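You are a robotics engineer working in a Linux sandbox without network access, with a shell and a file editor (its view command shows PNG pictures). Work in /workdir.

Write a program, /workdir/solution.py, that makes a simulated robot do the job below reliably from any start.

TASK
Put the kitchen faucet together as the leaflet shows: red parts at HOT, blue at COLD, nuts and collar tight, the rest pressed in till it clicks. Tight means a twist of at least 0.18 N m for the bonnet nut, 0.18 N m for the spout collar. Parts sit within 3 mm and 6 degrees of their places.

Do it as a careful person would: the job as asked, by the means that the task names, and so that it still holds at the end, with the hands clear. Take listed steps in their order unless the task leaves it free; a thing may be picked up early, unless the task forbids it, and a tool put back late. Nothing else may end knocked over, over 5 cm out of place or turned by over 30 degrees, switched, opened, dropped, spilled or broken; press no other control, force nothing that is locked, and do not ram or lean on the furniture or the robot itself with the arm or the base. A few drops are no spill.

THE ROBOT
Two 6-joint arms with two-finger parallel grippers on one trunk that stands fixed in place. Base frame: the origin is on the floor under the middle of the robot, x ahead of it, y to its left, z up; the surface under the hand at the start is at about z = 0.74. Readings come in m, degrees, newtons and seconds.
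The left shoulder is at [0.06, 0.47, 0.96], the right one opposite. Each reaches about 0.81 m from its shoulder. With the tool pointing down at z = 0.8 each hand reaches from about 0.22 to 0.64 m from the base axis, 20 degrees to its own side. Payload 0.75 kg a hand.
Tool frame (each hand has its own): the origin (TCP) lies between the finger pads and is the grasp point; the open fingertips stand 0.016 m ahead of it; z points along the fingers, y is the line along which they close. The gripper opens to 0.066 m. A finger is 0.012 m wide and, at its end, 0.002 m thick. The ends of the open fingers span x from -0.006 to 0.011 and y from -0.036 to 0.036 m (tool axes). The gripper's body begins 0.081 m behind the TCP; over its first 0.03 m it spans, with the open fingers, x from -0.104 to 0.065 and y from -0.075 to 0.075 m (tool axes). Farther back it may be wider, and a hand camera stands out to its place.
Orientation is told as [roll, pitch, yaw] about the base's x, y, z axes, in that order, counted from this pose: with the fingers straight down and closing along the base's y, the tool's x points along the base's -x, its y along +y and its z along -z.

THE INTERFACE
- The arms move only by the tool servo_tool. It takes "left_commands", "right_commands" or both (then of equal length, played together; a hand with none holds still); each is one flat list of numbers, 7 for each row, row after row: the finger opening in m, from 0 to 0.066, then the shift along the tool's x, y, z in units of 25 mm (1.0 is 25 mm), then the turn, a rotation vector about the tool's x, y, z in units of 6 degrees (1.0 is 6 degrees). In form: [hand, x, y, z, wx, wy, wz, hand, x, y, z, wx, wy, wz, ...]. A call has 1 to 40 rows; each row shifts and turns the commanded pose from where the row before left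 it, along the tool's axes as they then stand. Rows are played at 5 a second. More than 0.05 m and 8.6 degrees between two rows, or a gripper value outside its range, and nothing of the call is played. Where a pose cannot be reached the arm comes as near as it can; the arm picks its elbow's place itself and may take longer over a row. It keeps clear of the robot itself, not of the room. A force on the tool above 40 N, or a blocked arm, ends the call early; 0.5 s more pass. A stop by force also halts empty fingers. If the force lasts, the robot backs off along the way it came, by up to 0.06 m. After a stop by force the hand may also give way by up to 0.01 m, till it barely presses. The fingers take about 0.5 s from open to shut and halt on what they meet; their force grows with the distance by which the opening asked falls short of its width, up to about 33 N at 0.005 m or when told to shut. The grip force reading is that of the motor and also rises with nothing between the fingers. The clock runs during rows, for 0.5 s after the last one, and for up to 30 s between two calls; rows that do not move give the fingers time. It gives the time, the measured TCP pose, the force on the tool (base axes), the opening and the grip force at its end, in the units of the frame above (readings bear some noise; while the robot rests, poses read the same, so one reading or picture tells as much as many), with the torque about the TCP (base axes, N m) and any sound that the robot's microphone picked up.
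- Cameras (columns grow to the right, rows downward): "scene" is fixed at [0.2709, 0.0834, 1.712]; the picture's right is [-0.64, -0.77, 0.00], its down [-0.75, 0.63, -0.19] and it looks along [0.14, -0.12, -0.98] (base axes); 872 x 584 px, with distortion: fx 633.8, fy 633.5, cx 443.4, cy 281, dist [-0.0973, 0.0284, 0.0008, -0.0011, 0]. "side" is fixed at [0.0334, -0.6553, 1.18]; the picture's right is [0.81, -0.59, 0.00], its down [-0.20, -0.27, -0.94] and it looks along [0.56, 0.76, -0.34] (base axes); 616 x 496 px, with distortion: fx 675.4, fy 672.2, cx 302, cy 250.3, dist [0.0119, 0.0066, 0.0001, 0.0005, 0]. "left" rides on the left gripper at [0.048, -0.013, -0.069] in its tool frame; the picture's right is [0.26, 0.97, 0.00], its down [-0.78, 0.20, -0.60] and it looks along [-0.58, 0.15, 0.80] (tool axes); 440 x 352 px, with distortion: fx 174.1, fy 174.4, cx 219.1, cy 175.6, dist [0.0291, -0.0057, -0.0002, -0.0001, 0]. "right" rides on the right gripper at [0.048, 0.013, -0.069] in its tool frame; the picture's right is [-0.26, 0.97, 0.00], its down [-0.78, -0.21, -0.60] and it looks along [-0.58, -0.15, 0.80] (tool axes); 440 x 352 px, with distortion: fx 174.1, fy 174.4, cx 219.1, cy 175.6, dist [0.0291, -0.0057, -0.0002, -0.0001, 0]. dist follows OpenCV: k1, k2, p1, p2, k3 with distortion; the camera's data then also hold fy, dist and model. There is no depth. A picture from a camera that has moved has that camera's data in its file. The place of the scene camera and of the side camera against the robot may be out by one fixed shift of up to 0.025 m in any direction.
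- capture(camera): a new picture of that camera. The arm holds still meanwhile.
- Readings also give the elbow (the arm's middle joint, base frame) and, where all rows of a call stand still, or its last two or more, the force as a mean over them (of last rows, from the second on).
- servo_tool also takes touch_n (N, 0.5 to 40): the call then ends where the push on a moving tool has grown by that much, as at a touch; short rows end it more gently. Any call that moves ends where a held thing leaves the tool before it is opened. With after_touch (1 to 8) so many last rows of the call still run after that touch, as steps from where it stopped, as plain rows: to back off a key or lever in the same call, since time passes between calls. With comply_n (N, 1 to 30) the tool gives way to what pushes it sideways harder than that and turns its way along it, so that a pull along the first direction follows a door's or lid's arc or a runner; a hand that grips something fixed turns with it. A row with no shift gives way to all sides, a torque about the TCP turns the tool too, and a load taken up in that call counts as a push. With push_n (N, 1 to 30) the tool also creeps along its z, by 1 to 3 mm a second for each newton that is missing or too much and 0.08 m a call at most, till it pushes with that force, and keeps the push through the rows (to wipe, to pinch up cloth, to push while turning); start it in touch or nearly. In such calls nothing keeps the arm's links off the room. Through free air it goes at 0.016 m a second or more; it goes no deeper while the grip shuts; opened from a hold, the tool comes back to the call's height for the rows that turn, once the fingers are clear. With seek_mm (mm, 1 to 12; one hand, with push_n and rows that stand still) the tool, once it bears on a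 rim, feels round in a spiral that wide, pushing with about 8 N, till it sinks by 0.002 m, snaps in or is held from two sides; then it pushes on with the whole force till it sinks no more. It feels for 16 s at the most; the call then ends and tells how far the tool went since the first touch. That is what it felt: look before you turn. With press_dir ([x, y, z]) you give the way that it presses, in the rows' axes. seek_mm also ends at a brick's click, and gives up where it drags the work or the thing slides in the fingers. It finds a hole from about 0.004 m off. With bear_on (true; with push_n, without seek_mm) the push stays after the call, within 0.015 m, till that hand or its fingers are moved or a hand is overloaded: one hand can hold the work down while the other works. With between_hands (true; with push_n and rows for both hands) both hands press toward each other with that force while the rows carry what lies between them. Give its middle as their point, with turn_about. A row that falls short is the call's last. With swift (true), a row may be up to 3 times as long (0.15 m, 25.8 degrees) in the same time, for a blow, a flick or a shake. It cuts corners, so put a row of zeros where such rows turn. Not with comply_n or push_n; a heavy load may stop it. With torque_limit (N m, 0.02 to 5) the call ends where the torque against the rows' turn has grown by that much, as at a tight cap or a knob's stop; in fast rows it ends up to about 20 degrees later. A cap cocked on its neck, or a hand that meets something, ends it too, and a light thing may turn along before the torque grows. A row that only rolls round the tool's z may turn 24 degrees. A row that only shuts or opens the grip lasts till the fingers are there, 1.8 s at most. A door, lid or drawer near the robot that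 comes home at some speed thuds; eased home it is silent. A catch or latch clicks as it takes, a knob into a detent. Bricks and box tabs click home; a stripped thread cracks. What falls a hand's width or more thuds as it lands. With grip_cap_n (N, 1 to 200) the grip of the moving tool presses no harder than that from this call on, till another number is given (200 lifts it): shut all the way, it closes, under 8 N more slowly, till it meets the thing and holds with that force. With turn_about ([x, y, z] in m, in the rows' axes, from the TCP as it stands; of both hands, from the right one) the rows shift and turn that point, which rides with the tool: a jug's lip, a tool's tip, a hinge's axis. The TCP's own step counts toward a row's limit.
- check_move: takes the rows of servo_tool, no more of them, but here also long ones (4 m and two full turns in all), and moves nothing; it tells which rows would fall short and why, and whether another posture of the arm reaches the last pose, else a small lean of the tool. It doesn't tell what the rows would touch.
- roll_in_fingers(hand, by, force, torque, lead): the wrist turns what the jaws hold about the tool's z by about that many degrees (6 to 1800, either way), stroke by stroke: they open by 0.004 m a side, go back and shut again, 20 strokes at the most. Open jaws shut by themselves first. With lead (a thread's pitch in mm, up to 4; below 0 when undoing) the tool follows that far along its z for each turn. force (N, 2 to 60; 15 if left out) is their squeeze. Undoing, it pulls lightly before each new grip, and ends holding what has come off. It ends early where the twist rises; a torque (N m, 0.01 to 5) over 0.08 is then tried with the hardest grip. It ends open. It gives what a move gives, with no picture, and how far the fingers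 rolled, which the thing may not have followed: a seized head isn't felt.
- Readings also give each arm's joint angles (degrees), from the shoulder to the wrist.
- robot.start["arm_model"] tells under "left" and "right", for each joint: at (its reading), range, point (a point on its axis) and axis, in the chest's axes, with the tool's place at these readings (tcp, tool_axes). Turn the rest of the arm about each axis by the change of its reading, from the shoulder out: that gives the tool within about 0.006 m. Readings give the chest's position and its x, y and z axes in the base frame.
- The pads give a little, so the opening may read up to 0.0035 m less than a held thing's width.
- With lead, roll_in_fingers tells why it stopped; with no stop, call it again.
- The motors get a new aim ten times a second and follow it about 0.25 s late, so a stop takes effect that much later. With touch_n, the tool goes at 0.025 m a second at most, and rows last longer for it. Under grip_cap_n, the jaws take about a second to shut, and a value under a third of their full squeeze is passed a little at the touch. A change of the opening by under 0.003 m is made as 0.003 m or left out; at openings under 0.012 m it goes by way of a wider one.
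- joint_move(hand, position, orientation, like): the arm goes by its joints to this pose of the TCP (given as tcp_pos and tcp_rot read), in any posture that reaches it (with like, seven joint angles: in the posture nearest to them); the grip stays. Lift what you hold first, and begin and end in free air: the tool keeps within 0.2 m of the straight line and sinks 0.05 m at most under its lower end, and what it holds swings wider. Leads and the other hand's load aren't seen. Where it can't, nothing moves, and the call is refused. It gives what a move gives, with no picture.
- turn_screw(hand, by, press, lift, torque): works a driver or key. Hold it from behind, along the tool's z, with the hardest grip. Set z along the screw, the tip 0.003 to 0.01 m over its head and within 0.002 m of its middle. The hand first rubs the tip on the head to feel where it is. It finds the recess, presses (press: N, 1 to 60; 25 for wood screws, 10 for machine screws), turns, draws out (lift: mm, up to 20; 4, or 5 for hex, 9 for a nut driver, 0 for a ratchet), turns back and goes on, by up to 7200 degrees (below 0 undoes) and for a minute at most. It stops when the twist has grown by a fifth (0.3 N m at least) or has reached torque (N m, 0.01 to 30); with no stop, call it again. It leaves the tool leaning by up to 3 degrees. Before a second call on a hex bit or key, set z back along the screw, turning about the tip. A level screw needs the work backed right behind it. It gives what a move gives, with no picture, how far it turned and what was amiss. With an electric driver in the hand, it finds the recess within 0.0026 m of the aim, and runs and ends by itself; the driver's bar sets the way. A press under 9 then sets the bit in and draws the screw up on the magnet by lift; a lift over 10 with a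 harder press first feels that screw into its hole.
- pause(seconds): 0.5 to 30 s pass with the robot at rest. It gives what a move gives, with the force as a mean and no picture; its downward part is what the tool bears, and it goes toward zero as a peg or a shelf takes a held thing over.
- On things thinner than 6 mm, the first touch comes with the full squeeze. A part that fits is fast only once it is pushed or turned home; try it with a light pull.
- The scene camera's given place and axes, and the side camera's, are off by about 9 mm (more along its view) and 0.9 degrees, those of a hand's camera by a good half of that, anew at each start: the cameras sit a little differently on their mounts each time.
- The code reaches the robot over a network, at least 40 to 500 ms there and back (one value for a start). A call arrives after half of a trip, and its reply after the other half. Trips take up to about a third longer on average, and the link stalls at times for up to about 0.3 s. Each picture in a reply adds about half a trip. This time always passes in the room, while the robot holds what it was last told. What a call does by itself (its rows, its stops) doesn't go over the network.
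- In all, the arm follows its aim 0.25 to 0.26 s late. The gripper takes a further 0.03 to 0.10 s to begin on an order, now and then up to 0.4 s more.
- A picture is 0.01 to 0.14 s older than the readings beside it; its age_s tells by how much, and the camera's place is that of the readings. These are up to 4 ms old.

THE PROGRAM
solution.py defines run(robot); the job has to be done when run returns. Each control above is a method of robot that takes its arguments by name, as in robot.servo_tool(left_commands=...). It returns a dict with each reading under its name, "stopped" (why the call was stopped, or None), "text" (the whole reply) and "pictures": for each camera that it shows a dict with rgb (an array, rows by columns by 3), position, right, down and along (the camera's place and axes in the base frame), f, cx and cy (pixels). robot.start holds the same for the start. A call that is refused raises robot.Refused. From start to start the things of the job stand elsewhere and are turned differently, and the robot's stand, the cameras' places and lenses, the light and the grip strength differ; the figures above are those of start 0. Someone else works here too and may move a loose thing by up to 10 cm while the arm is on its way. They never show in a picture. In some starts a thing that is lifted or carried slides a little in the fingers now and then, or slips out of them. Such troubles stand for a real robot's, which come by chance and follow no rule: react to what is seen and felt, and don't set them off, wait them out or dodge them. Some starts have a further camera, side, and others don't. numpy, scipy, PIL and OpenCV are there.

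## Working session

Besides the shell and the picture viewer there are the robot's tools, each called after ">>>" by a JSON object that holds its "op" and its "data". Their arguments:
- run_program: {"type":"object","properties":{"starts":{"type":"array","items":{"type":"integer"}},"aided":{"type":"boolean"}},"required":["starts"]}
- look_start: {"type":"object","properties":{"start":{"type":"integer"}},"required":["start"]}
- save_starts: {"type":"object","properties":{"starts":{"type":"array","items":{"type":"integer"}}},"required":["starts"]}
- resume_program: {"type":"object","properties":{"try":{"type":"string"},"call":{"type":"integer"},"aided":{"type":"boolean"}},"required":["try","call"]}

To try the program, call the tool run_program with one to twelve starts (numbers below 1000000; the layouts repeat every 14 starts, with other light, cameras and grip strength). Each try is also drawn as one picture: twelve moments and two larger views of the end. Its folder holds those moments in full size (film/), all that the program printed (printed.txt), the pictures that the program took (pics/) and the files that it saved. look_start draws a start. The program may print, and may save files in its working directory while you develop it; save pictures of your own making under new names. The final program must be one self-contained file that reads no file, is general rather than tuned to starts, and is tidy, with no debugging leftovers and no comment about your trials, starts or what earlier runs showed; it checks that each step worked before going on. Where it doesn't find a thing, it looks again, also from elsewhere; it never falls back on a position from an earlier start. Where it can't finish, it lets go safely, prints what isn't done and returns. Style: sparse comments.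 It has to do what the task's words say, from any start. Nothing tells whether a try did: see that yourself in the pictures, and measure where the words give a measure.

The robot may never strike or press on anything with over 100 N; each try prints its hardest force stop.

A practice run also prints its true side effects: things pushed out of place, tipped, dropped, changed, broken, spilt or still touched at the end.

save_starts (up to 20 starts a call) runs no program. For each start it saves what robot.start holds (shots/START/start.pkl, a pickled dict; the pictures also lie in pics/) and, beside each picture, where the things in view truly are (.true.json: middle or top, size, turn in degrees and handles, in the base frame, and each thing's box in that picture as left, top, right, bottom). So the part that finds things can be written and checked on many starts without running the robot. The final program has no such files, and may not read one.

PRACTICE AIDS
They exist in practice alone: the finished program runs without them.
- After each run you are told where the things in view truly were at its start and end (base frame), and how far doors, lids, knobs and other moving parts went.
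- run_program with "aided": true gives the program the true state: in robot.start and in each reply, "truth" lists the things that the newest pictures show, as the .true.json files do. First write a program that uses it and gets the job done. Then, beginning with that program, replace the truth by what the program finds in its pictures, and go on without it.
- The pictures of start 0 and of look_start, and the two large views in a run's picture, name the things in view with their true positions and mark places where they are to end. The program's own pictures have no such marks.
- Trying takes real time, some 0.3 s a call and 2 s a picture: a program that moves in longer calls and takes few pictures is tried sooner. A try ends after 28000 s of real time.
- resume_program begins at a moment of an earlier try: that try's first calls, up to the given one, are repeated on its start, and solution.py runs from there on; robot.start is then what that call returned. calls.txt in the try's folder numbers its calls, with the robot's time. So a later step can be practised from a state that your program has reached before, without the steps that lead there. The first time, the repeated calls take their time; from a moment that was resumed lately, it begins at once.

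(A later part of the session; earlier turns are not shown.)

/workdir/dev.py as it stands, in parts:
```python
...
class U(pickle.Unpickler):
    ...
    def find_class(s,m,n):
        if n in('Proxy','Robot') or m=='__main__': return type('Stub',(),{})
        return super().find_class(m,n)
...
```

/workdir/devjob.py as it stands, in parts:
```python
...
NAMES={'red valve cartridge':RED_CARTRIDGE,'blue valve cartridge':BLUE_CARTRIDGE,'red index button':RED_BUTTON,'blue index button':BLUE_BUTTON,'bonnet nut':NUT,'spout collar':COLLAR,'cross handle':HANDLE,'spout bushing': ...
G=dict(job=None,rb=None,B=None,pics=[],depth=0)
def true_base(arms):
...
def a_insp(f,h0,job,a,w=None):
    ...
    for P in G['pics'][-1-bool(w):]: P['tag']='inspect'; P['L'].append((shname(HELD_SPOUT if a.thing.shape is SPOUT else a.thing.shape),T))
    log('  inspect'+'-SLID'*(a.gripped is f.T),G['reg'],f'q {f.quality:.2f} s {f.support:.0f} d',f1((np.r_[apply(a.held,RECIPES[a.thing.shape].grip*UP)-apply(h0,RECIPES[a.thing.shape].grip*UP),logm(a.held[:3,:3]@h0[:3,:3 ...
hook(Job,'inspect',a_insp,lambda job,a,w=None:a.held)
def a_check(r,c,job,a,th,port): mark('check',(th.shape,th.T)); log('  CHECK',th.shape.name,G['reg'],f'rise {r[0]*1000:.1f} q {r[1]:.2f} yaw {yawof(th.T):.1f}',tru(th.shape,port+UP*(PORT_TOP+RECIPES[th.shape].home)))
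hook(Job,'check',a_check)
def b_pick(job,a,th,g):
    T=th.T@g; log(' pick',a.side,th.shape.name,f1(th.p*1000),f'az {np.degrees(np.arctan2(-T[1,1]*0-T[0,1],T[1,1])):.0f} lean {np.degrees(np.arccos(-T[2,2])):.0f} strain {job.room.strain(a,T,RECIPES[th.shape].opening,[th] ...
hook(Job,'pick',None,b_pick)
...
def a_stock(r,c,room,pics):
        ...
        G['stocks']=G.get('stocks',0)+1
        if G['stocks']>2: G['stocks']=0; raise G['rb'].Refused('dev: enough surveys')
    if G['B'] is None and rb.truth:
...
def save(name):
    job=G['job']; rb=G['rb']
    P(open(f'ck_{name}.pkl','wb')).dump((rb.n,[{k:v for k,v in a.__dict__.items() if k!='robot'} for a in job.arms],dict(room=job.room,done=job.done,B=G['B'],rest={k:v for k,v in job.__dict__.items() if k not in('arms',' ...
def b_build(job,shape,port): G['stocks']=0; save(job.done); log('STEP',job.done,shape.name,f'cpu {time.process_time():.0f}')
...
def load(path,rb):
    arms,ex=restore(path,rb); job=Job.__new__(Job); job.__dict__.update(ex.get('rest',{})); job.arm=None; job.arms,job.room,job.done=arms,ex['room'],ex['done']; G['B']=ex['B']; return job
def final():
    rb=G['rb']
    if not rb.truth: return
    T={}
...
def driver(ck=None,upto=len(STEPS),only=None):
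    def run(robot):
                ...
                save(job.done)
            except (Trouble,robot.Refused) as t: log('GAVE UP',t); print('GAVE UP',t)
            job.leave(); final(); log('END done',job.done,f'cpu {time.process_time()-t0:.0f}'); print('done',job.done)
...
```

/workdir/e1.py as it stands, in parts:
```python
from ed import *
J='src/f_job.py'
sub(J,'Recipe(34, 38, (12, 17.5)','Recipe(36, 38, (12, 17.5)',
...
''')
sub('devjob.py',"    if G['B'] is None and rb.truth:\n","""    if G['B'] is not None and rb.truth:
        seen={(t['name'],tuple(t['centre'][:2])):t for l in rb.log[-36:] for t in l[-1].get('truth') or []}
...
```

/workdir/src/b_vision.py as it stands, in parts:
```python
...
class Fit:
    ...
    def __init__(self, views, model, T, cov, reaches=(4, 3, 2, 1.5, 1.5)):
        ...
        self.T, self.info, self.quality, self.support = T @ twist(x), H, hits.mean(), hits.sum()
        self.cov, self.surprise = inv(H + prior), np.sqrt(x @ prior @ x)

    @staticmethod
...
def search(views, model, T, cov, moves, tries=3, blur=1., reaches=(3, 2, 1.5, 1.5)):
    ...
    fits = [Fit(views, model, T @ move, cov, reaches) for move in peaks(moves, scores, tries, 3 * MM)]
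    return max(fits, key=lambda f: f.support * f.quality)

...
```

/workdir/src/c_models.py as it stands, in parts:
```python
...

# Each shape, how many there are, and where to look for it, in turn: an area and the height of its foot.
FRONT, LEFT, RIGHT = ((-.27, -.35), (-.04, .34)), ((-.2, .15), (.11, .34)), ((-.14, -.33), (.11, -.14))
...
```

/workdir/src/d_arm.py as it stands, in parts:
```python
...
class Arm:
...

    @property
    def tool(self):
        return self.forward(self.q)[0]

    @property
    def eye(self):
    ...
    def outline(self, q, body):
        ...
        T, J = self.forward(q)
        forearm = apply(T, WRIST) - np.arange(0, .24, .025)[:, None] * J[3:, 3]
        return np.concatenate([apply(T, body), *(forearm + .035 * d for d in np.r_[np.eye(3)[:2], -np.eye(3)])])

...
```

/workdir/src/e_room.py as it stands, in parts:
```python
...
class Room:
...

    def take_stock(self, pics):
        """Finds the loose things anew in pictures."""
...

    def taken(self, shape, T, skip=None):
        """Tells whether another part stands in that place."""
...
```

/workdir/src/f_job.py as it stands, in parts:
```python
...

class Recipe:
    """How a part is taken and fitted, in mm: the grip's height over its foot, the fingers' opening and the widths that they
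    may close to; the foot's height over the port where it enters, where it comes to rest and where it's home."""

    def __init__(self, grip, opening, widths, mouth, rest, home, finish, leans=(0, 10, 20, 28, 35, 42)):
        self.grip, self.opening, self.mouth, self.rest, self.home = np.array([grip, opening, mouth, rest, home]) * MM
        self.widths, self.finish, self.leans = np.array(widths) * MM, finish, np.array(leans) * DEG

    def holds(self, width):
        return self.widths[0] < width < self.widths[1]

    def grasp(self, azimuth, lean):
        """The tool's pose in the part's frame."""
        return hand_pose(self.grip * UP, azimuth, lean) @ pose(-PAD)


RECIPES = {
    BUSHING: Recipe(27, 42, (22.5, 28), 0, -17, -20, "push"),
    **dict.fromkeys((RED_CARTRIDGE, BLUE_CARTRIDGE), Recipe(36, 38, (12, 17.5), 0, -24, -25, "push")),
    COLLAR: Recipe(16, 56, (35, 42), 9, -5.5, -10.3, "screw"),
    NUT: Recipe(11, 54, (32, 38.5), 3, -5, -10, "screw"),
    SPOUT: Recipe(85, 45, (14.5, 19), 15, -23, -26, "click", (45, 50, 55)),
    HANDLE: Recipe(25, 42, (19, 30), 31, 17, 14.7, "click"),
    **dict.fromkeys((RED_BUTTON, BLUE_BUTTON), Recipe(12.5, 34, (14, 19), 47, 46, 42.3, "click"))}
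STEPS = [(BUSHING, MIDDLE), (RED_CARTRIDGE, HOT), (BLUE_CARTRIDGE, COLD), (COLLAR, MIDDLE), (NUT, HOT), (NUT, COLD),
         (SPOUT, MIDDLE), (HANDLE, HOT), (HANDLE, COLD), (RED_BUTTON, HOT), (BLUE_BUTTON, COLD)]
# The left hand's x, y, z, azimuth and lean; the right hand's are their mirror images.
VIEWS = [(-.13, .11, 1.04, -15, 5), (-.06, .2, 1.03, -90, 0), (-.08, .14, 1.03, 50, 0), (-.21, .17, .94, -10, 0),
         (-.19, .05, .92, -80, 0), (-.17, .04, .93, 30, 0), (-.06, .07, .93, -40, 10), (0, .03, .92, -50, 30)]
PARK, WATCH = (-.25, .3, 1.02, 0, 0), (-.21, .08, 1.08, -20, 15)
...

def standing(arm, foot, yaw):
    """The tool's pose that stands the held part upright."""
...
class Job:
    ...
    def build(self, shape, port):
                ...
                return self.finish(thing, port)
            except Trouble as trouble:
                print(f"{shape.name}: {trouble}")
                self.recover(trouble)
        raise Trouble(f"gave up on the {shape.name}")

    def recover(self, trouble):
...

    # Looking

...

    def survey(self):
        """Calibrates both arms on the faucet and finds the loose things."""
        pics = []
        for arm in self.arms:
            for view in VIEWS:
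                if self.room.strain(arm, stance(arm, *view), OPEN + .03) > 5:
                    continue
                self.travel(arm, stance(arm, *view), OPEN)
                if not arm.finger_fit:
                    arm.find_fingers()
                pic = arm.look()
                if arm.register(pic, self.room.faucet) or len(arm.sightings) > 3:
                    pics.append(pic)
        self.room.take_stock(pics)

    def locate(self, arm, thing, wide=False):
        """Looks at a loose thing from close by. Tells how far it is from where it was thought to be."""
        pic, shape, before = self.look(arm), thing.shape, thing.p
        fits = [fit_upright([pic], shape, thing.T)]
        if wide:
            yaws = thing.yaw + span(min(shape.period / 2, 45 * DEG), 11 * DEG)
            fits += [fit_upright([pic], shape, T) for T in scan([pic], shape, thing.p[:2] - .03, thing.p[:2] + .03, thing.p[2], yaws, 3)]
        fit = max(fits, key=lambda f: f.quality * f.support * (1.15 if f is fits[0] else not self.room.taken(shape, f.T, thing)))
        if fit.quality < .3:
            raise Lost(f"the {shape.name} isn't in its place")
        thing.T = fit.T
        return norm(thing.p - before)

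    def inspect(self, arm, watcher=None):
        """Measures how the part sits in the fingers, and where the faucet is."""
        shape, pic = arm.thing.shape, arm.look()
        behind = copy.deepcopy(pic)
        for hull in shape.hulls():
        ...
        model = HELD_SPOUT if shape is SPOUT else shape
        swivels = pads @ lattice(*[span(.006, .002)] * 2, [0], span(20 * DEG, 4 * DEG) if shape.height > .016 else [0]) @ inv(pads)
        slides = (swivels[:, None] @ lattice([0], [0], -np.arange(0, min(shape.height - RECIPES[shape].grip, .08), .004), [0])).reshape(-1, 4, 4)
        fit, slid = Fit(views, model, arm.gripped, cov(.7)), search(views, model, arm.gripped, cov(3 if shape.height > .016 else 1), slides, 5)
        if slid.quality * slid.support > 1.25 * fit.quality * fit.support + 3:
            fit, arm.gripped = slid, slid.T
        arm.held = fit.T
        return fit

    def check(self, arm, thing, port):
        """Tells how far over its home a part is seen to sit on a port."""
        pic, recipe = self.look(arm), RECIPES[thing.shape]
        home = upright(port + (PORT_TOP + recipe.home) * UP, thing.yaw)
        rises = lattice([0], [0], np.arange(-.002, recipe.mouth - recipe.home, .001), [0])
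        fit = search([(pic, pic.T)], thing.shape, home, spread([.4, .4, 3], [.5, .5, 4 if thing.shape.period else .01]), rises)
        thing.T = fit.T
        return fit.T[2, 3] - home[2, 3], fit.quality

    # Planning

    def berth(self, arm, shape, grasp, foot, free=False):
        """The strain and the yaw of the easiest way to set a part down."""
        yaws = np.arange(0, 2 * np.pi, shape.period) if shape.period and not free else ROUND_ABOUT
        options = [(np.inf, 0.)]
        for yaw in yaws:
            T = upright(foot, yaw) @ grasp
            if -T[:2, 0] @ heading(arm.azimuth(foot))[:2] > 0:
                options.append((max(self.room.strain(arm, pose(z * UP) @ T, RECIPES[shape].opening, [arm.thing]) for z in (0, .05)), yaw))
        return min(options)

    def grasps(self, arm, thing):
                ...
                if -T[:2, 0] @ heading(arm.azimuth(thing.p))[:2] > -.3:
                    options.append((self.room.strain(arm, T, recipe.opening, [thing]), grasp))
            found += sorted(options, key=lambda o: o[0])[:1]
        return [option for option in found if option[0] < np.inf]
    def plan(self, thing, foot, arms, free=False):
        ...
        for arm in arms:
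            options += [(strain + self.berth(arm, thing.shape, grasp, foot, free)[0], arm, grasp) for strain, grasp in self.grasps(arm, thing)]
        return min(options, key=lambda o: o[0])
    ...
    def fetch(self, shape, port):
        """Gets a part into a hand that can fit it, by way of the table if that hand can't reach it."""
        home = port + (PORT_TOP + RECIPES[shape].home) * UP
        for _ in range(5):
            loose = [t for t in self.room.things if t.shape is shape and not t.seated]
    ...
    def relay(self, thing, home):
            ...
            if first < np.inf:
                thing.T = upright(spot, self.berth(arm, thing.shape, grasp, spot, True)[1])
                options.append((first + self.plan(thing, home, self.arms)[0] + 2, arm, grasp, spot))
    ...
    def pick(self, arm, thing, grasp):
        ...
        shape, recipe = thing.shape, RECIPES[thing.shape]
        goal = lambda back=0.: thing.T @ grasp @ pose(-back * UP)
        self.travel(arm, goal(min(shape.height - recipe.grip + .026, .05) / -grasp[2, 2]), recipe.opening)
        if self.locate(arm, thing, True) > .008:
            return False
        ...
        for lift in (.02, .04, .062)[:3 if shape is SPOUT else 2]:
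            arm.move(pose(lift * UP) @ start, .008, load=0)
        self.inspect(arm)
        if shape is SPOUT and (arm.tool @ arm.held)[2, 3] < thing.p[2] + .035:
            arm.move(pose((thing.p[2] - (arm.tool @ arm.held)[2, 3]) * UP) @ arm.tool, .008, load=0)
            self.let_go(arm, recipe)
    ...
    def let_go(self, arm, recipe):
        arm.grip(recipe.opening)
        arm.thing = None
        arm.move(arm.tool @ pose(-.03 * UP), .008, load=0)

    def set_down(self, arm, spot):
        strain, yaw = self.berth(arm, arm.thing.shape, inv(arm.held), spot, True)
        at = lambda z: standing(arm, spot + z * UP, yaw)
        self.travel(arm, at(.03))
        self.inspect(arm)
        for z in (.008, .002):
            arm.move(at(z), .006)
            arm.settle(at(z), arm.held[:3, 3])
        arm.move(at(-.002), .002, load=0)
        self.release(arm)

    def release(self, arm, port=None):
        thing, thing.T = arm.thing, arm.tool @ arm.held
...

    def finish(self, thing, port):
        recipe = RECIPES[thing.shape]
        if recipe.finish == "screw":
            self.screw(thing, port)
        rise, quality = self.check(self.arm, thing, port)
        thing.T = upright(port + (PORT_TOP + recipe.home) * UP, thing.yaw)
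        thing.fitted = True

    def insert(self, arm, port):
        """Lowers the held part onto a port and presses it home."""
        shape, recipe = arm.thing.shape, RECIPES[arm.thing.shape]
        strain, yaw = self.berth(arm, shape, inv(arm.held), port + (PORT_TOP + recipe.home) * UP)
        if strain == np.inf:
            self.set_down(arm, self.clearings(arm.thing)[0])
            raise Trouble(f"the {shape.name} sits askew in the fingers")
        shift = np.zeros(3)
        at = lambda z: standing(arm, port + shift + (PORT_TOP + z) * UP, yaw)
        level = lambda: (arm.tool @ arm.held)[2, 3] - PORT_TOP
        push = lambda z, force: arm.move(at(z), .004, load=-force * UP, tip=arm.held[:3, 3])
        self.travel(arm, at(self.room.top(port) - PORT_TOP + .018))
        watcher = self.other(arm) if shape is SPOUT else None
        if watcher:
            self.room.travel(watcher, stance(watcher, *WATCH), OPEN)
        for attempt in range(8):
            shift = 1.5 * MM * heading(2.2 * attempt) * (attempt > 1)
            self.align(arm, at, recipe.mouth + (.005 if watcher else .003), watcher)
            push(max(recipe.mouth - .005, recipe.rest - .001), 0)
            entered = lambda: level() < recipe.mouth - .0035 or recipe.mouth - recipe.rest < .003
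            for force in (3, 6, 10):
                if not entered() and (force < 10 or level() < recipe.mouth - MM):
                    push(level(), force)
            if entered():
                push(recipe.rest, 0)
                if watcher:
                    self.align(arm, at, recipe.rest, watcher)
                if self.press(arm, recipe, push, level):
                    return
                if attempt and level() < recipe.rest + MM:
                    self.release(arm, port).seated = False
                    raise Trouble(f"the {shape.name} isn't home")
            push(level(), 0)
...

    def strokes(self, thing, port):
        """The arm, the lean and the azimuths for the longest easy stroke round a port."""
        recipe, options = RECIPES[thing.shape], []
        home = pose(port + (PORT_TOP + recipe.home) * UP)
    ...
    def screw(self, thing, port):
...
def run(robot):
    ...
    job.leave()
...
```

```bash
cd /workdir && python - <<'E'
from ed import *
sub('src/d_arm.py','''        forearm = apply(T, WRIST) - np.arange(0, .24, .025)[:, None] * J[3:, 3]
''','''        inward = J[3:, 3] * np.sign(self.axes[3] @ (self.points[2] - self.points[4]))
        forearm = apply(T, WRIST) + np.arange(0, .24, .025)[:, None] * inward
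''')
between('src/c_models.py','# Each shape, how many',None,'''# Each shape, how many there are, and the height of its foot if it stands in a board: that board and its hole there.
STOCK = [(CARTRIDGE_BOARD, 1), (SPOUT_BOARD, 1), (SPOUT, 1), (NUT, 2), (COLLAR, 1), (HANDLE, 2),
         (BUSHING, 1), (RED_CARTRIDGE, 1), (BLUE_CARTRIDGE, 1), (RED_BUTTON, 1), (BLUE_BUTTON, 1)]
HOLES = {SPOUT: (SPOUT_BOARD, (75, 18, 2)), BUSHING: (SPOUT_BOARD, (-76, -16, 24)),
         RED_CARTRIDGE: (CARTRIDGE_BOARD, (-72, 0, 4)), BLUE_CARTRIDGE: (CARTRIDGE_BOARD, (-17, 0, 4)),
         RED_BUTTON: (CARTRIDGE_BOARD, (33, 0, 13)), BLUE_BUTTON: (CARTRIDGE_BOARD, (78, 0, 13))}
ZONES = {CARTRIDGE_BOARD: ((-.2, .15), (.11, .34)), SPOUT_BOARD: ((-.14, -.33), (.11, -.14)), HANDLE: ((-.27, -.35), (-.04, .34))}
''')
sub('src/c_models.py','# Each shape, how many there are, and the height of its foot if it stands in a board: that board and its hole there.',
 '# How many there are of each shape, the holes in the boards that parts come in (mm), and where to look first for the others.')
f='src/e_room.py'
between(f,'    def take_stock(','    def taken(','''    def haunts(self, shape):
        """Where a shape may stand, the likeliest first: an area and the height of its foot."""
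        if shape in HOLES:
            board, hole = HOLES[shape][0], np.array(HOLES[shape][1]) * MM
            for middle in [apply(t.T, hole)[:2] for t in self.things if t.shape is board]:
                yield (middle - .03, middle + .03), TABLE + hole[2]
            yield ZONES[SPOUT_BOARD] if shape is SPOUT else BENCH, TABLE + hole[2]
        if shape in ZONES:
            yield ZONES[shape], TABLE
        if shape is not SPOUT:
            yield BENCH, TABLE

    def take_stock(self, pics):
        """Finds the things on the table anew in pictures."""
        self.things = [t for t in self.things if t.p[2] > SLAB]
        for shape, count in STOCK:
            yaws = {0: [0], np.pi / 2: np.arange(6) * 15 * DEG, 2 * np.pi: span(36 * DEG, 6 * DEG)}[shape.period]
            missing = lambda: sum(t.shape is shape for t in self.things) < count
            for area, z in self.haunts(shape):
                fits = [fit_upright([pic for pic in pics if norm(pic.T[:3, 3] - T[:3, 3]) < .45], shape, T)
                        for T in (scan(pics, shape, *area, z, yaws, count + 4) if missing() else [])]
                for fit in sorted(fits, key=lambda f: -f.quality * f.support / (f.support + 20)):
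                    if missing() and fit.quality > .38 and not self.taken(shape, fit.T):
                        self.things.append(Thing(shape, fit.T))

''')
f='src/f_job.py'
between(f,'class Recipe:','STEPS = [','''class Recipe:
    """How a part is taken and fitted, in mm: the grip's height over its foot, the fingers' opening and the widths that they
    may close to; the foot's height over the port where it hovers, at the rims it has to pass, at rest and at home."""

    def __init__(self, grip, opening, widths, hover, rims, rest, home, finish, leans=(0, 10, 20, 28, 35, 42)):
        self.grip, self.opening, self.hover, self.rest, self.home = np.array([grip, opening, hover, rest, home]) * MM
        self.widths, self.rims = np.array(widths) * MM, np.array(rims) * MM
        self.finish, self.leans = finish, np.array(leans) * DEG

    def holds(self, width):
        return self.widths[0] < width < self.widths[1]

    def grasp(self, azimuth, lean):
        """The tool's pose in the part's frame."""
        return hand_pose(self.grip * UP, azimuth, lean) @ pose(-PAD)

    def seat(self, port):
        return port + (PORT_TOP + self.home) * UP


RECIPES = {
    BUSHING: Recipe(27, 42, (22.5, 28), 3, [0], -17, -20, "push"),
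    **dict.fromkeys((RED_CARTRIDGE, BLUE_CARTRIDGE), Recipe(36, 38, (12, 17.5), 3, [0], -24, -25, "push")),
    COLLAR: Recipe(16, 56, (35, 42), 12, [9, 0], -5.5, -10.3, "screw"),
    NUT: Recipe(11, 54, (32, 38.5), 6, [0], -5, -10, "screw"),
    SPOUT: Recipe(85, 45, (14.5, 19), 20, [15], -23, -26, "click", (45, 50, 55)),
    HANDLE: Recipe(25, 42, (19, 30), 34, [31], 17, 14.7, "click"),
    **dict.fromkeys((RED_BUTTON, BLUE_BUTTON), Recipe(12.5, 34, (14, 19), 50, [], 46, 42.3, "click"))}
''')
between(f,'def standing(','    # Looking','''def raised(T, by):
    return pose(by * UP) @ T


def backed(T, by):
    return T @ pose(-by * UP)


def approach(shape, T):
    """The tool's pose before a grasp, with the fingertips over the part."""
    return backed(T, min(shape.height - RECIPES[shape].grip + .026, .05) / -T[2, 2])


class Descent:
    """A held part that goes down upright over a point, with heights counted from there."""

    def __init__(self, arm, point, yaw):
        self.arm, self.point, self.yaw = arm, point, yaw

    def at(self, z):
        return upright(self.point + z * UP, self.yaw) @ inv(self.arm.held)

    @property
    def foot(self):
        return self.arm.held[:3, 3]

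    @property
    def level(self):
        return (apply(self.arm.tool, self.foot) - self.point)[2]

    def push(self, z, force=0):
        self.arm.move(self.at(z), .004, load=-force * UP, tip=self.foot)

    def enter(self, rim, rest):
        """Takes the foot past a rim, feeling for the hole if it catches."""
        caught = lambda: self.level > max(rim - .0035, (rim + rest) / 2)
        self.push(max(rim - .005, rest))
        if caught():
            self.push(self.level, 3)
        if caught():
            self.arm.seek()
        return not caught()

    def press(self, recipe):
        """Presses the part on, harder and harder, and tells whether it got to where it should."""
        for force in [4] if recipe.finish == "screw" else range(4, 41, 4):
            if self.arm.sounds or recipe.finish == "push" and force > 18 and self.level < recipe.home + MM:
                break
            self.push(min(self.level, recipe.rest), force)
        depth = self.level
        self.push(depth)
        if recipe.finish == "click":
            return bool(self.arm.sounds)
        return depth < (recipe.rest if recipe.finish == "screw" else recipe.home) + .003


class Job:
    def __init__(self, robot):
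        self.arms, self.room = [Arm(robot, side) for side in ("left", "right")], Room()
        self.arm, self.done, self.surveys, self.faults = None, 0, 0, (Trouble, robot.Refused)

    def begin(self):
        for arm in self.arms:
            arm.fold()
            arm.jump(arm.inverse(stance(arm, *PARK)))
        self.survey()

    def build(self, shape, port):
        fault = None
        for _ in range(8):
            try:
                if fault:
                    self.recover(fault)
                thing = next((t for t in self.room.things if t.shape is shape and t.seated and t.on(port)), None)
                if not thing:
                    self.arm = next((arm for arm in self.arms if arm.thing), None) or self.fetch(shape, port)
                    self.insert(self.arm, port)
                    thing = self.release(self.arm, port)
                return self.finish(thing, port)
            except self.faults as trouble:
                print(f"{shape.name}: {trouble}")
                fault = trouble
        raise Trouble(f"gave up on the {shape.name}")

    def recover(self, fault):
        lost = isinstance(fault, Lost)
        for arm in self.arms:
            if arm.thing and arm.width < .003:
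                self.room.things.remove(arm.thing)
                arm.thing, lost = None, True
            if arm.thing or self.room.gaps(apply(arm.tool, gripper_points(arm.width))).min() < .01:
                arm.failures.append(arm.tool)
                if not arm.thing:
                    arm.grip(max(arm.opening, arm.width + .012))
                self.withdraw(arm)
        if lost:
            self.survey()

    def withdraw(self, arm, by=.035):
        """Lifts a hand, or draws it back along its fingers if it's empty."""
        here = arm.tool
        inward = pose(-by / 4 * heading(arm.azimuth(here[:3, 3])))
        goals = [raised(here, by) if arm.thing else backed(here, by), inward @ raised(here, by), raised(here, by / 2)]
        for goal in [goal for goal in goals if arm.inverse(goal) is not None][:1]:
            arm.move(goal, .008, load=0)

    def other(self, arm):
        return self.arms[arm is self.arms[0]]

    def go(self, arm, goal, opening=None):
        path = Roadmap(self.room, arm, arm.reach(goal), max(arm.width, opening or 0), self.other(arm)).find()
        if not path:
            arm.failures.append(goal)
            raise Trouble(f"no free way for the {arm.side} hand to {goal[:3, 3].round(3)}")
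        arm.follow(path, opening=opening)

    def park(self, arm):
        if norm(arm.miss(stance(arm, *PARK))[:3]) > .04:
            self.go(arm, stance(arm, *PARK))

    def travel(self, arm, goal, opening=None):
        self.park(self.other(arm))
        self.go(arm, goal, opening)

''')
between(f,'    def survey(self):','    def locate(','''    def survey(self):
        """Calibrates both arms on the faucet and finds the loose things, each time from slightly different views."""
        pics, turn = [], 2.4 * self.surveys
        change = np.r_[.02 * heading(turn), 15 * np.sin(turn), 0] * (self.surveys > 0)
        self.surveys += 1
        for arm in self.arms:
            taken = []
            for goal in [stance(arm, *(view + change)) for view in VIEWS]:
                if self.room.strain(arm, [goal], OPEN + .02) < 5:
                    self.travel(arm, goal, None if arm.thing else OPEN)
                    if not arm.finger_fit:
                        arm.find_fingers()
                    taken.append((self.look(arm), arm.q))
            arm.calibrate()
            for pic, q in taken:
                pic.T = arm.forward(q)[0] @ arm.eye
                pics.append(pic)
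        self.room.take_stock(pics)

''')
sub(f,'''        if fit.quality < .3:
            raise Lost(f"the {shape.name} isn't in its place")
''','''        if fit.quality < .3:
            self.room.things.remove(thing)
            raise Lost(f"the {shape.name} isn't in its place")
''')
between(f,'        swivels = pads @','    # Planning','''        swivels = pads @ lattice(*[span(.006, .002)] * 2, [0], span(20 * DEG, 4 * DEG) if shape.height > .016 else [0]) @ inv(pads)
        drops = lattice([0], [0], -np.arange(0, min(shape.height - grip, .08), .004), [0])
        fit = Fit(views, model, arm.gripped, cov(.7))
        slid = search(views, model, arm.gripped, cov(3 if shape.height > .016 else 1), (swivels[:, None] @ drops).reshape(-1, 4, 4), 5)
        sideways = norm(apply(inv(slid.T) @ arm.gripped, grip * UP)[:2])
        if slid.score > (1.2 + .12 * sideways / MM) * fit.score + 2:
            fit, arm.gripped = slid, slid.T
        if watcher:
            fit = search(views, model, fit.T, cov(.7), lattice([0], [0], [0], span(18 * DEG, DEG)))
            arm.gripped = arm.gripped @ upright([0, 0, 0], untwist(inv(arm.gripped) @ fit.T)[5])
        arm.held = fit.T
        return fit

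    def check(self, arm, thing, port):
        """Tells how far over its home a part is seen to sit on a port, or None if it isn't there."""
        pic, recipe = self.look(arm), RECIPES[thing.shape]
        home = upright(recipe.seat(port), thing.yaw)
        rises = lattice([0], [0], np.arange(-.002, recipe.hover - recipe.home, .001), [0])
        fit = search([(pic, pic.T)], thing.shape, home, spread([.4, .4, 3], [.5, .5, 4 if thing.shape.period else .01]), rises)
        if fit.quality > .33:
            thing.T = fit.T
            return fit.T[2, 3] - home[2, 3]

''')
sub(f,'''        shape, pic = arm.thing.shape, arm.look()
''','''        shape, grip, pic = arm.thing.shape, RECIPES[arm.thing.shape].grip, arm.look()
''',
'''key=lambda f: f.quality * f.support * (1.15''','''key=lambda f: f.score * (1.15''',
'''                options.append((max(self.room.strain(arm, pose(z * UP) @ T, RECIPES[shape].opening, [arm.thing]) for z in (0, .05)), yaw))
''','''                poses = [T, raised(T, .05), backed(T, .03)]
                options.append((self.room.strain(arm, poses, RECIPES[shape].opening, [thing]), yaw))
''',
'''    def berth(self, arm, shape, grasp, foot, free=False):
        """The strain and the yaw of the easiest way to set a part down."""
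''','''    def berth(self, arm, thing, grasp, foot, free=False):
        """The strain and the yaw of the easiest way to set a part down."""
        shape = thing.shape
''',
'''                    options.append((self.room.strain(arm, T, recipe.opening, [thing]), grasp))
''','''                    poses = [T, approach(thing.shape, T), raised(T, .04)]
                    options.append((self.room.strain(arm, poses, recipe.opening, [thing]), grasp))
''',
'self.berth(arm, thing.shape, grasp, foot, free)','self.berth(arm, thing, grasp, foot, free)',
'self.berth(arm, thing.shape, grasp, spot, True)','self.berth(arm, thing, grasp, spot, True)',
'''        home = port + (PORT_TOP + RECIPES[shape].home) * UP
        for _ in range(5):''','''        home = RECIPES[shape].seat(port)
        for _ in range(5):''',
'''        goal = lambda back=0.: thing.T @ grasp @ pose(-back * UP)
        self.travel(arm, goal(min(shape.height - recipe.grip + .026, .05) / -grasp[2, 2]), recipe.opening)
''','''        goal = lambda back=0.: backed(thing.T @ grasp, back)
        self.travel(arm, approach(shape, goal()), recipe.opening)
''',
'''            arm.move(pose(lift * UP) @ start, .008, load=0)''','''            arm.move(raised(start, lift), .008, load=0)''',
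'''            arm.move(pose((thing.p[2] - (arm.tool @ arm.held)[2, 3]) * UP) @ arm.tool, .008, load=0)''','''            arm.move(raised(arm.tool, thing.p[2] - (arm.tool @ arm.held)[2, 3]), .008, load=0)''',
'''        arm.move(arm.tool @ pose(-.03 * UP), .008, load=0)

    def set_down''','''        self.withdraw(arm, .03)

    def set_down''')
between(f,'    def set_down(','    def release(','''    def set_down(self, arm, spot):
        down = Descent(arm, spot, self.berth(arm, arm.thing, inv(arm.held), spot, True)[1])
        self.travel(arm, down.at(.03))
        self.inspect(arm)
        for z in (.008, .002):
            arm.move(down.at(z), .006)
            arm.settle(down.at(z), down.foot)
        down.push(-.002)
        self.release(arm)

''')
between(f,'    def finish(','    def strokes(','''    def finish(self, thing, port):
        """Tightens a part that needs it and makes sure, if need be from a second view, that it's home."""
        recipe = RECIPES[thing.shape]
        if recipe.finish == "screw":
            self.screw(thing, port)
        arm, rises = self.arm, []
        for back in (0, .03, .06):
            if back:
                self.go(arm, pose([-back / 2, 0, back / 2]) @ arm.tool)
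            rise = self.check(arm, thing, port)
            if rise is not None and rise < .0028:
                thing.T, thing.fitted = upright(recipe.seat(port), thing.yaw), True
                return
            rises += [] if rise is None else [rise]
        if not rises:
            self.room.things.remove(thing)
            raise Lost(f"the {thing.shape.name} isn't on the faucet")
        thing.seated = recipe.finish == "screw"
        raise Trouble(f"the {thing.shape.name} stands {min(rises) / MM:.0f} mm proud")

    def insert(self, arm, port):
        """Lowers the held part onto a port and presses it home."""
        shape, recipe = arm.thing.shape, RECIPES[arm.thing.shape]
        strain, yaw = self.berth(arm, arm.thing, inv(arm.held), recipe.seat(port))
        if strain == np.inf:
            self.set_down(arm, self.clearings(arm.thing)[0])
            raise Trouble(f"the {shape.name} sits askew in the fingers")
        down, watcher = Descent(arm, port + PORT_TOP * UP, yaw), self.other(arm) if shape is SPOUT else None
        self.travel(arm, down.at(self.room.top(port) - PORT_TOP + .018))
        if watcher:
            self.go(watcher, stance(watcher, *WATCH), OPEN)
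        for attempt in range(4):
            self.align(down, recipe.hover, watcher)
            arm.sounds.clear()
            if all(down.enter(rim, recipe.rest) for rim in recipe.rims):
                down.push(recipe.rest)
                if watcher:
                    self.align(down, recipe.rest, watcher)
                if attempt and not len(recipe.rims):
                    arm.seek()
                if down.press(recipe):
                    return
                if attempt > 1 and down.level < recipe.rest + MM:
                    self.release(arm, port).seated = False
                    raise Trouble(f"the {shape.name} isn't home")
            down.push(down.level)
            down.push(recipe.hover + .003)
        raise Trouble(f"the {shape.name} won't go in")

    def align(self, down, z, watcher):
        arm = down.arm
        for i in range(4):
            self.inspect(arm, watcher)
            miss = arm.miss(down.at(z), down.foot)
            if i and norm(miss[:2]) < (.5 + .3 * i) * MM and abs(miss[2]) < 2 * MM and norm(miss[3:]) < 1.5 * DEG:
                return
            if norm(miss[:3]) > 4 * MM or norm(miss[3:]) > 3 * DEG:
                arm.move(down.at(z), .005)
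            arm.settle(down.at(z), down.foot, .5 * MM)

''')
sub(f,'''        home = pose(port + (PORT_TOP + recipe.home) * UP)
''','''        home = pose(recipe.seat(port))
''',
'''            strains = np.array([self.room.strain(arm, home @ recipe.grasp(a, lean), recipe.opening, [thing]) for a in azimuths])
''','''            grasps = [home @ recipe.grasp(a, lean) for a in azimuths]
            strains = np.array([self.room.strain(arm, [T, backed(T, .03)], recipe.opening, [thing]) for T in grasps])
''',
'''at(azimuths[0]) @ pose(-.03 * UP), recipe.opening)''','''backed(at(azimuths[0]), .03), recipe.opening)''',
'''        arm.move(arm.tool @ pose(-.03 * UP), .008, load=0)

    def leave''','''        self.withdraw(arm, .03)

    def leave''',
'''            except Trouble as trouble:
                print(trouble)


def run''','''            except self.faults as trouble:
                print(trouble)


def run''',
'''    except (Trouble, robot.Refused) as trouble:
        print(trouble)
    job.leave()''','''    except job.faults as trouble:
        print(trouble)
    job.leave()''',
'''                thing.seated = False
                raise Lost(f"the fingers closed to {arm.width / MM:.0f} mm")
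''','''                arm.grip(recipe.opening)
                self.withdraw(arm)
                if self.check(arm, thing, port) is None:
                    self.room.things.remove(thing)
                    raise Lost(f"the {thing.shape.name} isn't on the faucet")
                raise Trouble(f"the fingers missed the {thing.shape.name}")
''')
sub('src/b_vision.py','''        self.cov, self.surprise = inv(H + prior), np.sqrt(x @ prior @ x)
''','''
    @property
    def score(self):
        return self.quality * self.support
''','''key=lambda f: f.support * f.quality)''','''key=lambda f: f.score)''')
sub('devjob.py',
'''def a_check(r,c,job,a,th,port): mark('check',(th.shape,th.T)); log('  CHECK',th.shape.name,G['reg'],f'rise {r[0]*1000:.1f} q {r[1]:.2f} yaw {yawof(th.T):.1f}',''',
'''_search=search
def search_logged(*a,**k):
    G['last_fit']=f=_search(*a,**k); return f
lib.__dict__['search']=search_logged
def a_check(r,c,job,a,th,port): mark('check',(th.shape,G['last_fit'].T)); log('  CHECK',th.shape.name,G['reg'],f'rise {(r if r is not None else np.nan)*1000:.1f} q {G["last_fit"].quality:.2f} yaw {yawof(th.T):.1f}',''',
'job.room.strain(a,T,RECIPES','job.room.strain(a,[T],RECIPES',
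'''log('  inspect'+'-SLID'*(a.gripped is f.T)''','''log('  inspect'+'-SLID'*bool(norm(untwist(inv(G['g0'])@a.gripped)[:5])>1e-6)''',
'''hook(Job,'inspect',a_insp,lambda job,a,w=None:a.held)''','''hook(Job,'inspect',a_insp,lambda job,a,w=None:(G.__setitem__('g0',a.gripped),a.held)[1])
hook(Arm,'seek',lambda r,c,a:log('   SEEK',str(G['rb'].log[-2][-1]['stopped'])[30:70],state(a),partstate(a),a.sounds))
def a_find(path,t0,rm):
    if len(rm.nodes)>2 or not path: log('  way',rm.arm.side[0],len(path),'rows',len(rm.nodes),'nodes',len(rm.edges),'edges',f'{time.process_time()-t0:.1f}s','toll',f'{rm.toll(path).max():.1f}' if path else '-')
hook(Roadmap,'find',a_find,lambda rm:time.process_time())''',
'''raise G['rb'].Refused('dev: enough surveys')''','''raise DevStop('dev: enough surveys')''',
'''G=dict(job=None''','''class DevStop(Exception): pass
G=dict(job=None''',
'''except (Trouble,robot.Refused) as t: log('GAVE UP',t)''','''except (Trouble,robot.Refused,DevStop) as t: log('GAVE UP',t)''',
'''if k not in('arms','room','done','arm')''','''if k not in('arms','room','done','arm','faults')''',
'''G['B']=ex['B']; return job''','''G['B']=ex['B']
    job.faults=(Trouble,getattr(rb,'Refused',Trouble)); job.__dict__.setdefault('surveys',1)
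    for a in arms: a.__dict__.setdefault('failures',[])
    return job''')
E
grep -n "surprise\|\.cov\b" src/*.py; cat > t48.py <<'E'
from devjob import *
class R: pass
def show_way(job,arm,goal,opening=None):
    t0=time.process_time(); q=arm.inverse(goal)
    if q is None: return print('     unreachable')
    rm=Roadmap(job.room,arm,q,max(arm.width,opening or 0),job.other(arm)); path=rm.find()
    g=[rm.gaps(arm.outline(x,rm.body)).min()*1000 for x in path]
    print('     way',arm.side[0],len(path),'rows',len(rm.nodes),'nodes',len(rm.edges),'edges',f'{time.process_time()-t0:.1f}s','ends',f1([e[1].min()*1000 for e in rm.ends]),'min',f1(min(g) if g else -1),'toll',f1(rm.toll(path).max() if path else -1))
    if path: arm.q=q
def sim_step(job,shape,port):
    home=RECIPES[shape].seat(port); r=RECIPES[shape]
    for _ in range(3):
        t0=time.process_time()
        loose=[t for t in job.room.things if t.shape is shape and not t.seated]
        if not loose: return print('none')
        thing=max(loose,key=lambda t:t.on(port)+t.p[1]*port[1])
        strain,arm,grasp=job.plan(thing,home,job.arms); det=job.relay(thing,home) if strain>4 and shape is not SPOUT else None
        print('  ',shape.name,f1(thing.p*1000),'strain',f1(strain),'relay',det and (round(det[0],1),f1(det[3]*1000)),f'{time.process_time()-t0:.1f}s')
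        relay=det and det[0]<strain
        if relay: _,arm,grasp,spot=det
        if arm is None: return print('   NO PLAN')
        o=job.other(arm)
        if norm(o.miss(stance(o,*PARK))[:3])>.04: show_way(job,o,stance(o,*PARK))
        T=thing.T@grasp; show_way(job,arm,approach(shape,T),r.opening)
        arm.q=arm.inverse(raised(T,.062 if shape is SPOUT else .04)); arm.thing,arm.held,arm.width=thing,inv(grasp),np.mean(r.widths)
        if relay:
            d=Descent(arm,spot,job.berth(arm,thing,grasp,spot,True)[1]); show_way(job,arm,d.at(.03)); end=d.at(0)
        else:
            d=Descent(arm,port+PORT_TOP*UP,job.berth(arm,thing,grasp,home)[1]); show_way(job,arm,d.at(job.room.top(port)-PORT_TOP+.018)); end=d.at(r.home)
            if shape is SPOUT: show_way(job,o,stance(o,*WATCH),OPEN)
        thing.T=end@arm.held; arm.thing=None; arm.width=r.opening; arm.q=arm.inverse(backed(end,.03))
        if not relay:
            thing.seated=True
            if r.finish=='screw':
                try:
                    a,lean,az=job.strokes(thing,port); print('     strokes',a.side,round(lean/DEG),np.degrees(az[[0,-1]]).round())
                except Trouble as t: print('   NO STROKES')
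            thing.fitted=True; return
if __name__=='__main__':
    for s in sys.argv[2].split(','):
        k=int(sys.argv[1]); job=load(f'runs/027_start{s}/ck_{k}.pkl',R()); print('start',s)
        for i in range(k,int(sys.argv[3]) if len(sys.argv)>3 else 11): sim_step(job,*STEPS[i])
E
python t48.py 7 41,42,49 2>&1 | tail -90
```

```text
src/d_arm.py:38:        self.cov, self.fix = np.diag(1 / CALIBRATION_PRIOR), np.eye(4)
src/d_arm.py:286:            self.errors, self.cov = self.errors + step, inv(A)
src/d_arm.py:293:        cov = J @ self.cov @ J.T + 4 * adjoint(pic.T) @ VIEW_NOISE @ adjoint(pic.T).T
start 41
   cross handle [-113.8 -87.5 740.4] strain [2.6] relay None 0.5s
     way r 21 rows 2 nodes 1 edges 0.1s ends [11.4 211.2] min [10.4] toll [0.6]
     way l 22 rows 44 nodes 55 edges 1.2s ends [133.3 14.1] min [7.4] toll [2.7]
     way l 32 rows 28 nodes 101 edges 1.5s ends [16.1 20.9] min [11.3] toll [1.0]
   cross handle [-138.3 -170.1 740.3] strain [0.7] relay None 0.4s
     way l 14 rows 2 nodes 1 edges 0.1s ends [17.9 167.5] min [20.3] toll [0.0]
     way r 12 rows 2 nodes 1 edges 0.1s ends [264.2 24.9] min [24.9] toll [0.0]
     way r 10 rows 53 nodes 7 edges 0.6s ends [40.3 20.9] min [20.9] toll [0.1]
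   red button [-53.8 278.4 753.0] strain [5.6] relay (np.float64(7.5), '[-180.0 -7.1 740.0]') 17.2s
     way r 14 rows 2 nodes 1 edges 0.1s ends [20.0 264.2] min [22.8] toll [0.0]
     way l 13 rows 2 nodes 1 edges 0.1s ends [167.5 24.5] min [24.5] toll [0.0]
     way l 12 rows 54 nodes 5 edges 0.6s ends [34.3 18.0] min [18.0] toll [0.0]
   blue button [-8.2 277.2 753.0] strain [inf] relay (np.float64(7.8), '[-180.0 -7.1 740.0]') 16.9s
     way l 12 rows 43 nodes 7 edges 0.5s ends [23.7 14.5] min [14.5] toll [0.0]
     way l 31 rows 43 nodes 120 edges 2.7s ends [14.5 22.5] min [18.0] toll [1.7]
   blue button [-180.0 -7.1 740.0] strain [1.8] relay None 3.1s
     way l 29 rows 51 nodes 14 edges 0.8s ends [22.5 167.5] min [25.5] toll [0.0]
     way r 18 rows 57 nodes 10 edges 0.6s ends [264.2 19.8] min [19.8] toll [0.0]
     way r 21 rows 43 nodes 65 edges 1.4s ends [19.9 18.0] min [18.0] toll [0.8]
start 42
   cross handle [-94.3 3.2 740.3] strain [inf] relay None 0.6s
   NO PLAN
   cross handle [-146.9 -122.4 740.2] strain [1.0] relay None 0.3s
     way l 11 rows 2 nodes 1 edges 0.1s ends [132.4 167.5] min [133.0] toll [0.0]
     way r 15 rows 47 nodes 8 edges 0.7s ends [13.7 24.9] min [19.1] toll [0.0]
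     way r 15 rows 57 nodes 19 edges 1.1s ends [40.2 20.9] min [20.9] toll [0.7]
   red button [12.2 247.3 753.0] strain [4.7] relay (np.float64(6.5), '[-180.0 -21.2 740.0]') 7.1s
     way r 14 rows 2 nodes 1 edges 0.1s ends [20.0 262.2] min [22.8] toll [0.0]
     way l 15 rows 2 nodes 1 edges 0.1s ends [167.5 29.1] min [29.1] toll [0.0]
     way l 10 rows 56 nodes 11 edges 0.7s ends [30.5 18.0] min [18.0] toll [0.1]
   blue button [52.2 269.1 753.0] strain [inf] relay (np.float64(6.9), '[-193.3 21.2 740.0]') 11.6s
     way l 13 rows 51 nodes 7 edges 0.5s ends [23.0 19.4] min [19.4] toll [0.0]
     way l 35 rows 32 nodes 106 edges 1.8s ends [21.1 23.1] min [20.1] toll [1.5]
   blue button [-193.3 21.2 740.0] strain [1.8] relay None 2.9s
     way l 18 rows 53 nodes 9 edges 0.6s ends [23.1 167.5] min [24.8] toll [0.4]
     way r 25 rows 55 nodes 19 edges 0.9s ends [262.2 25.2] min [22.2] toll [0.9]
     way r 26 rows 47 nodes 146 edges 3.3s ends [29.8 18.0] min [18.0] toll [0.9]
start 49
   cross handle [-132.0 -45.7 740.6] strain [2.6] relay None 0.4s
     way r 22 rows 2 nodes 1 edges 0.2s ends [15.6 208.7] min [14.5] toll [0.2]
     way l 15 rows 51 nodes 35 edges 1.2s ends [132.1 12.1] min [12.1] toll [0.0]
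     way l 26 rows 33 nodes 77 edges 1.4s ends [12.2 20.9] min [15.5] toll [0.5]
   cross handle [-203.1 -147.6 740.4] strain [0.9] relay None 0.3s
     way l 14 rows 2 nodes 1 edges 0.1s ends [17.9 167.5] min [20.3] toll [0.0]
     way r 15 rows 2 nodes 1 edges 0.1s ends [249.2 24.9] min [24.9] toll [0.0]
     way r 13 rows 54 nodes 11 edges 0.9s ends [40.4 20.9] min [18.4] toll [0.4]
   red button [9.0 253.5 753.0] strain [5.9] relay (np.float64(7.6), '[-180.0 -7.1 740.0]') 17.1s
     way r 14 rows 2 nodes 1 edges 0.1s ends [20.0 249.3] min [22.8] toll [0.0]
     way l 15 rows 2 nodes 1 edges 0.1s ends [167.5 24.5] min [24.5] toll [0.0]
     way l 12 rows 50 nodes 23 edges 1.1s ends [32.4 18.0] min [17.4] toll [0.5]
   blue button [53.6 244.7 753.0] strain [inf] relay (np.float64(7.8), '[-180.0 -7.1 740.0]') 17.3s
     way l 13 rows 38 nodes 12 edges 0.7s ends [23.7 22.7] min [22.7] toll [0.0]
     way l 34 rows 29 nodes 69 edges 1.5s ends [30.6 16.4] min [16.4] toll [0.1]
   blue button [-180.0 -7.1 740.0] strain [1.8] relay None 3.1s
     way l 25 rows 53 nodes 28 edges 0.9s ends [16.5 167.5] min [19.3] toll [0.2]
     way r 18 rows 57 nodes 19 edges 0.9s ends [249.3 21.0] min [21.0] toll [0.1]
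     way r 24 rows 37 nodes 38 edges 1.0s ends [21.0 18.0] min [18.0] toll [0.7]
```

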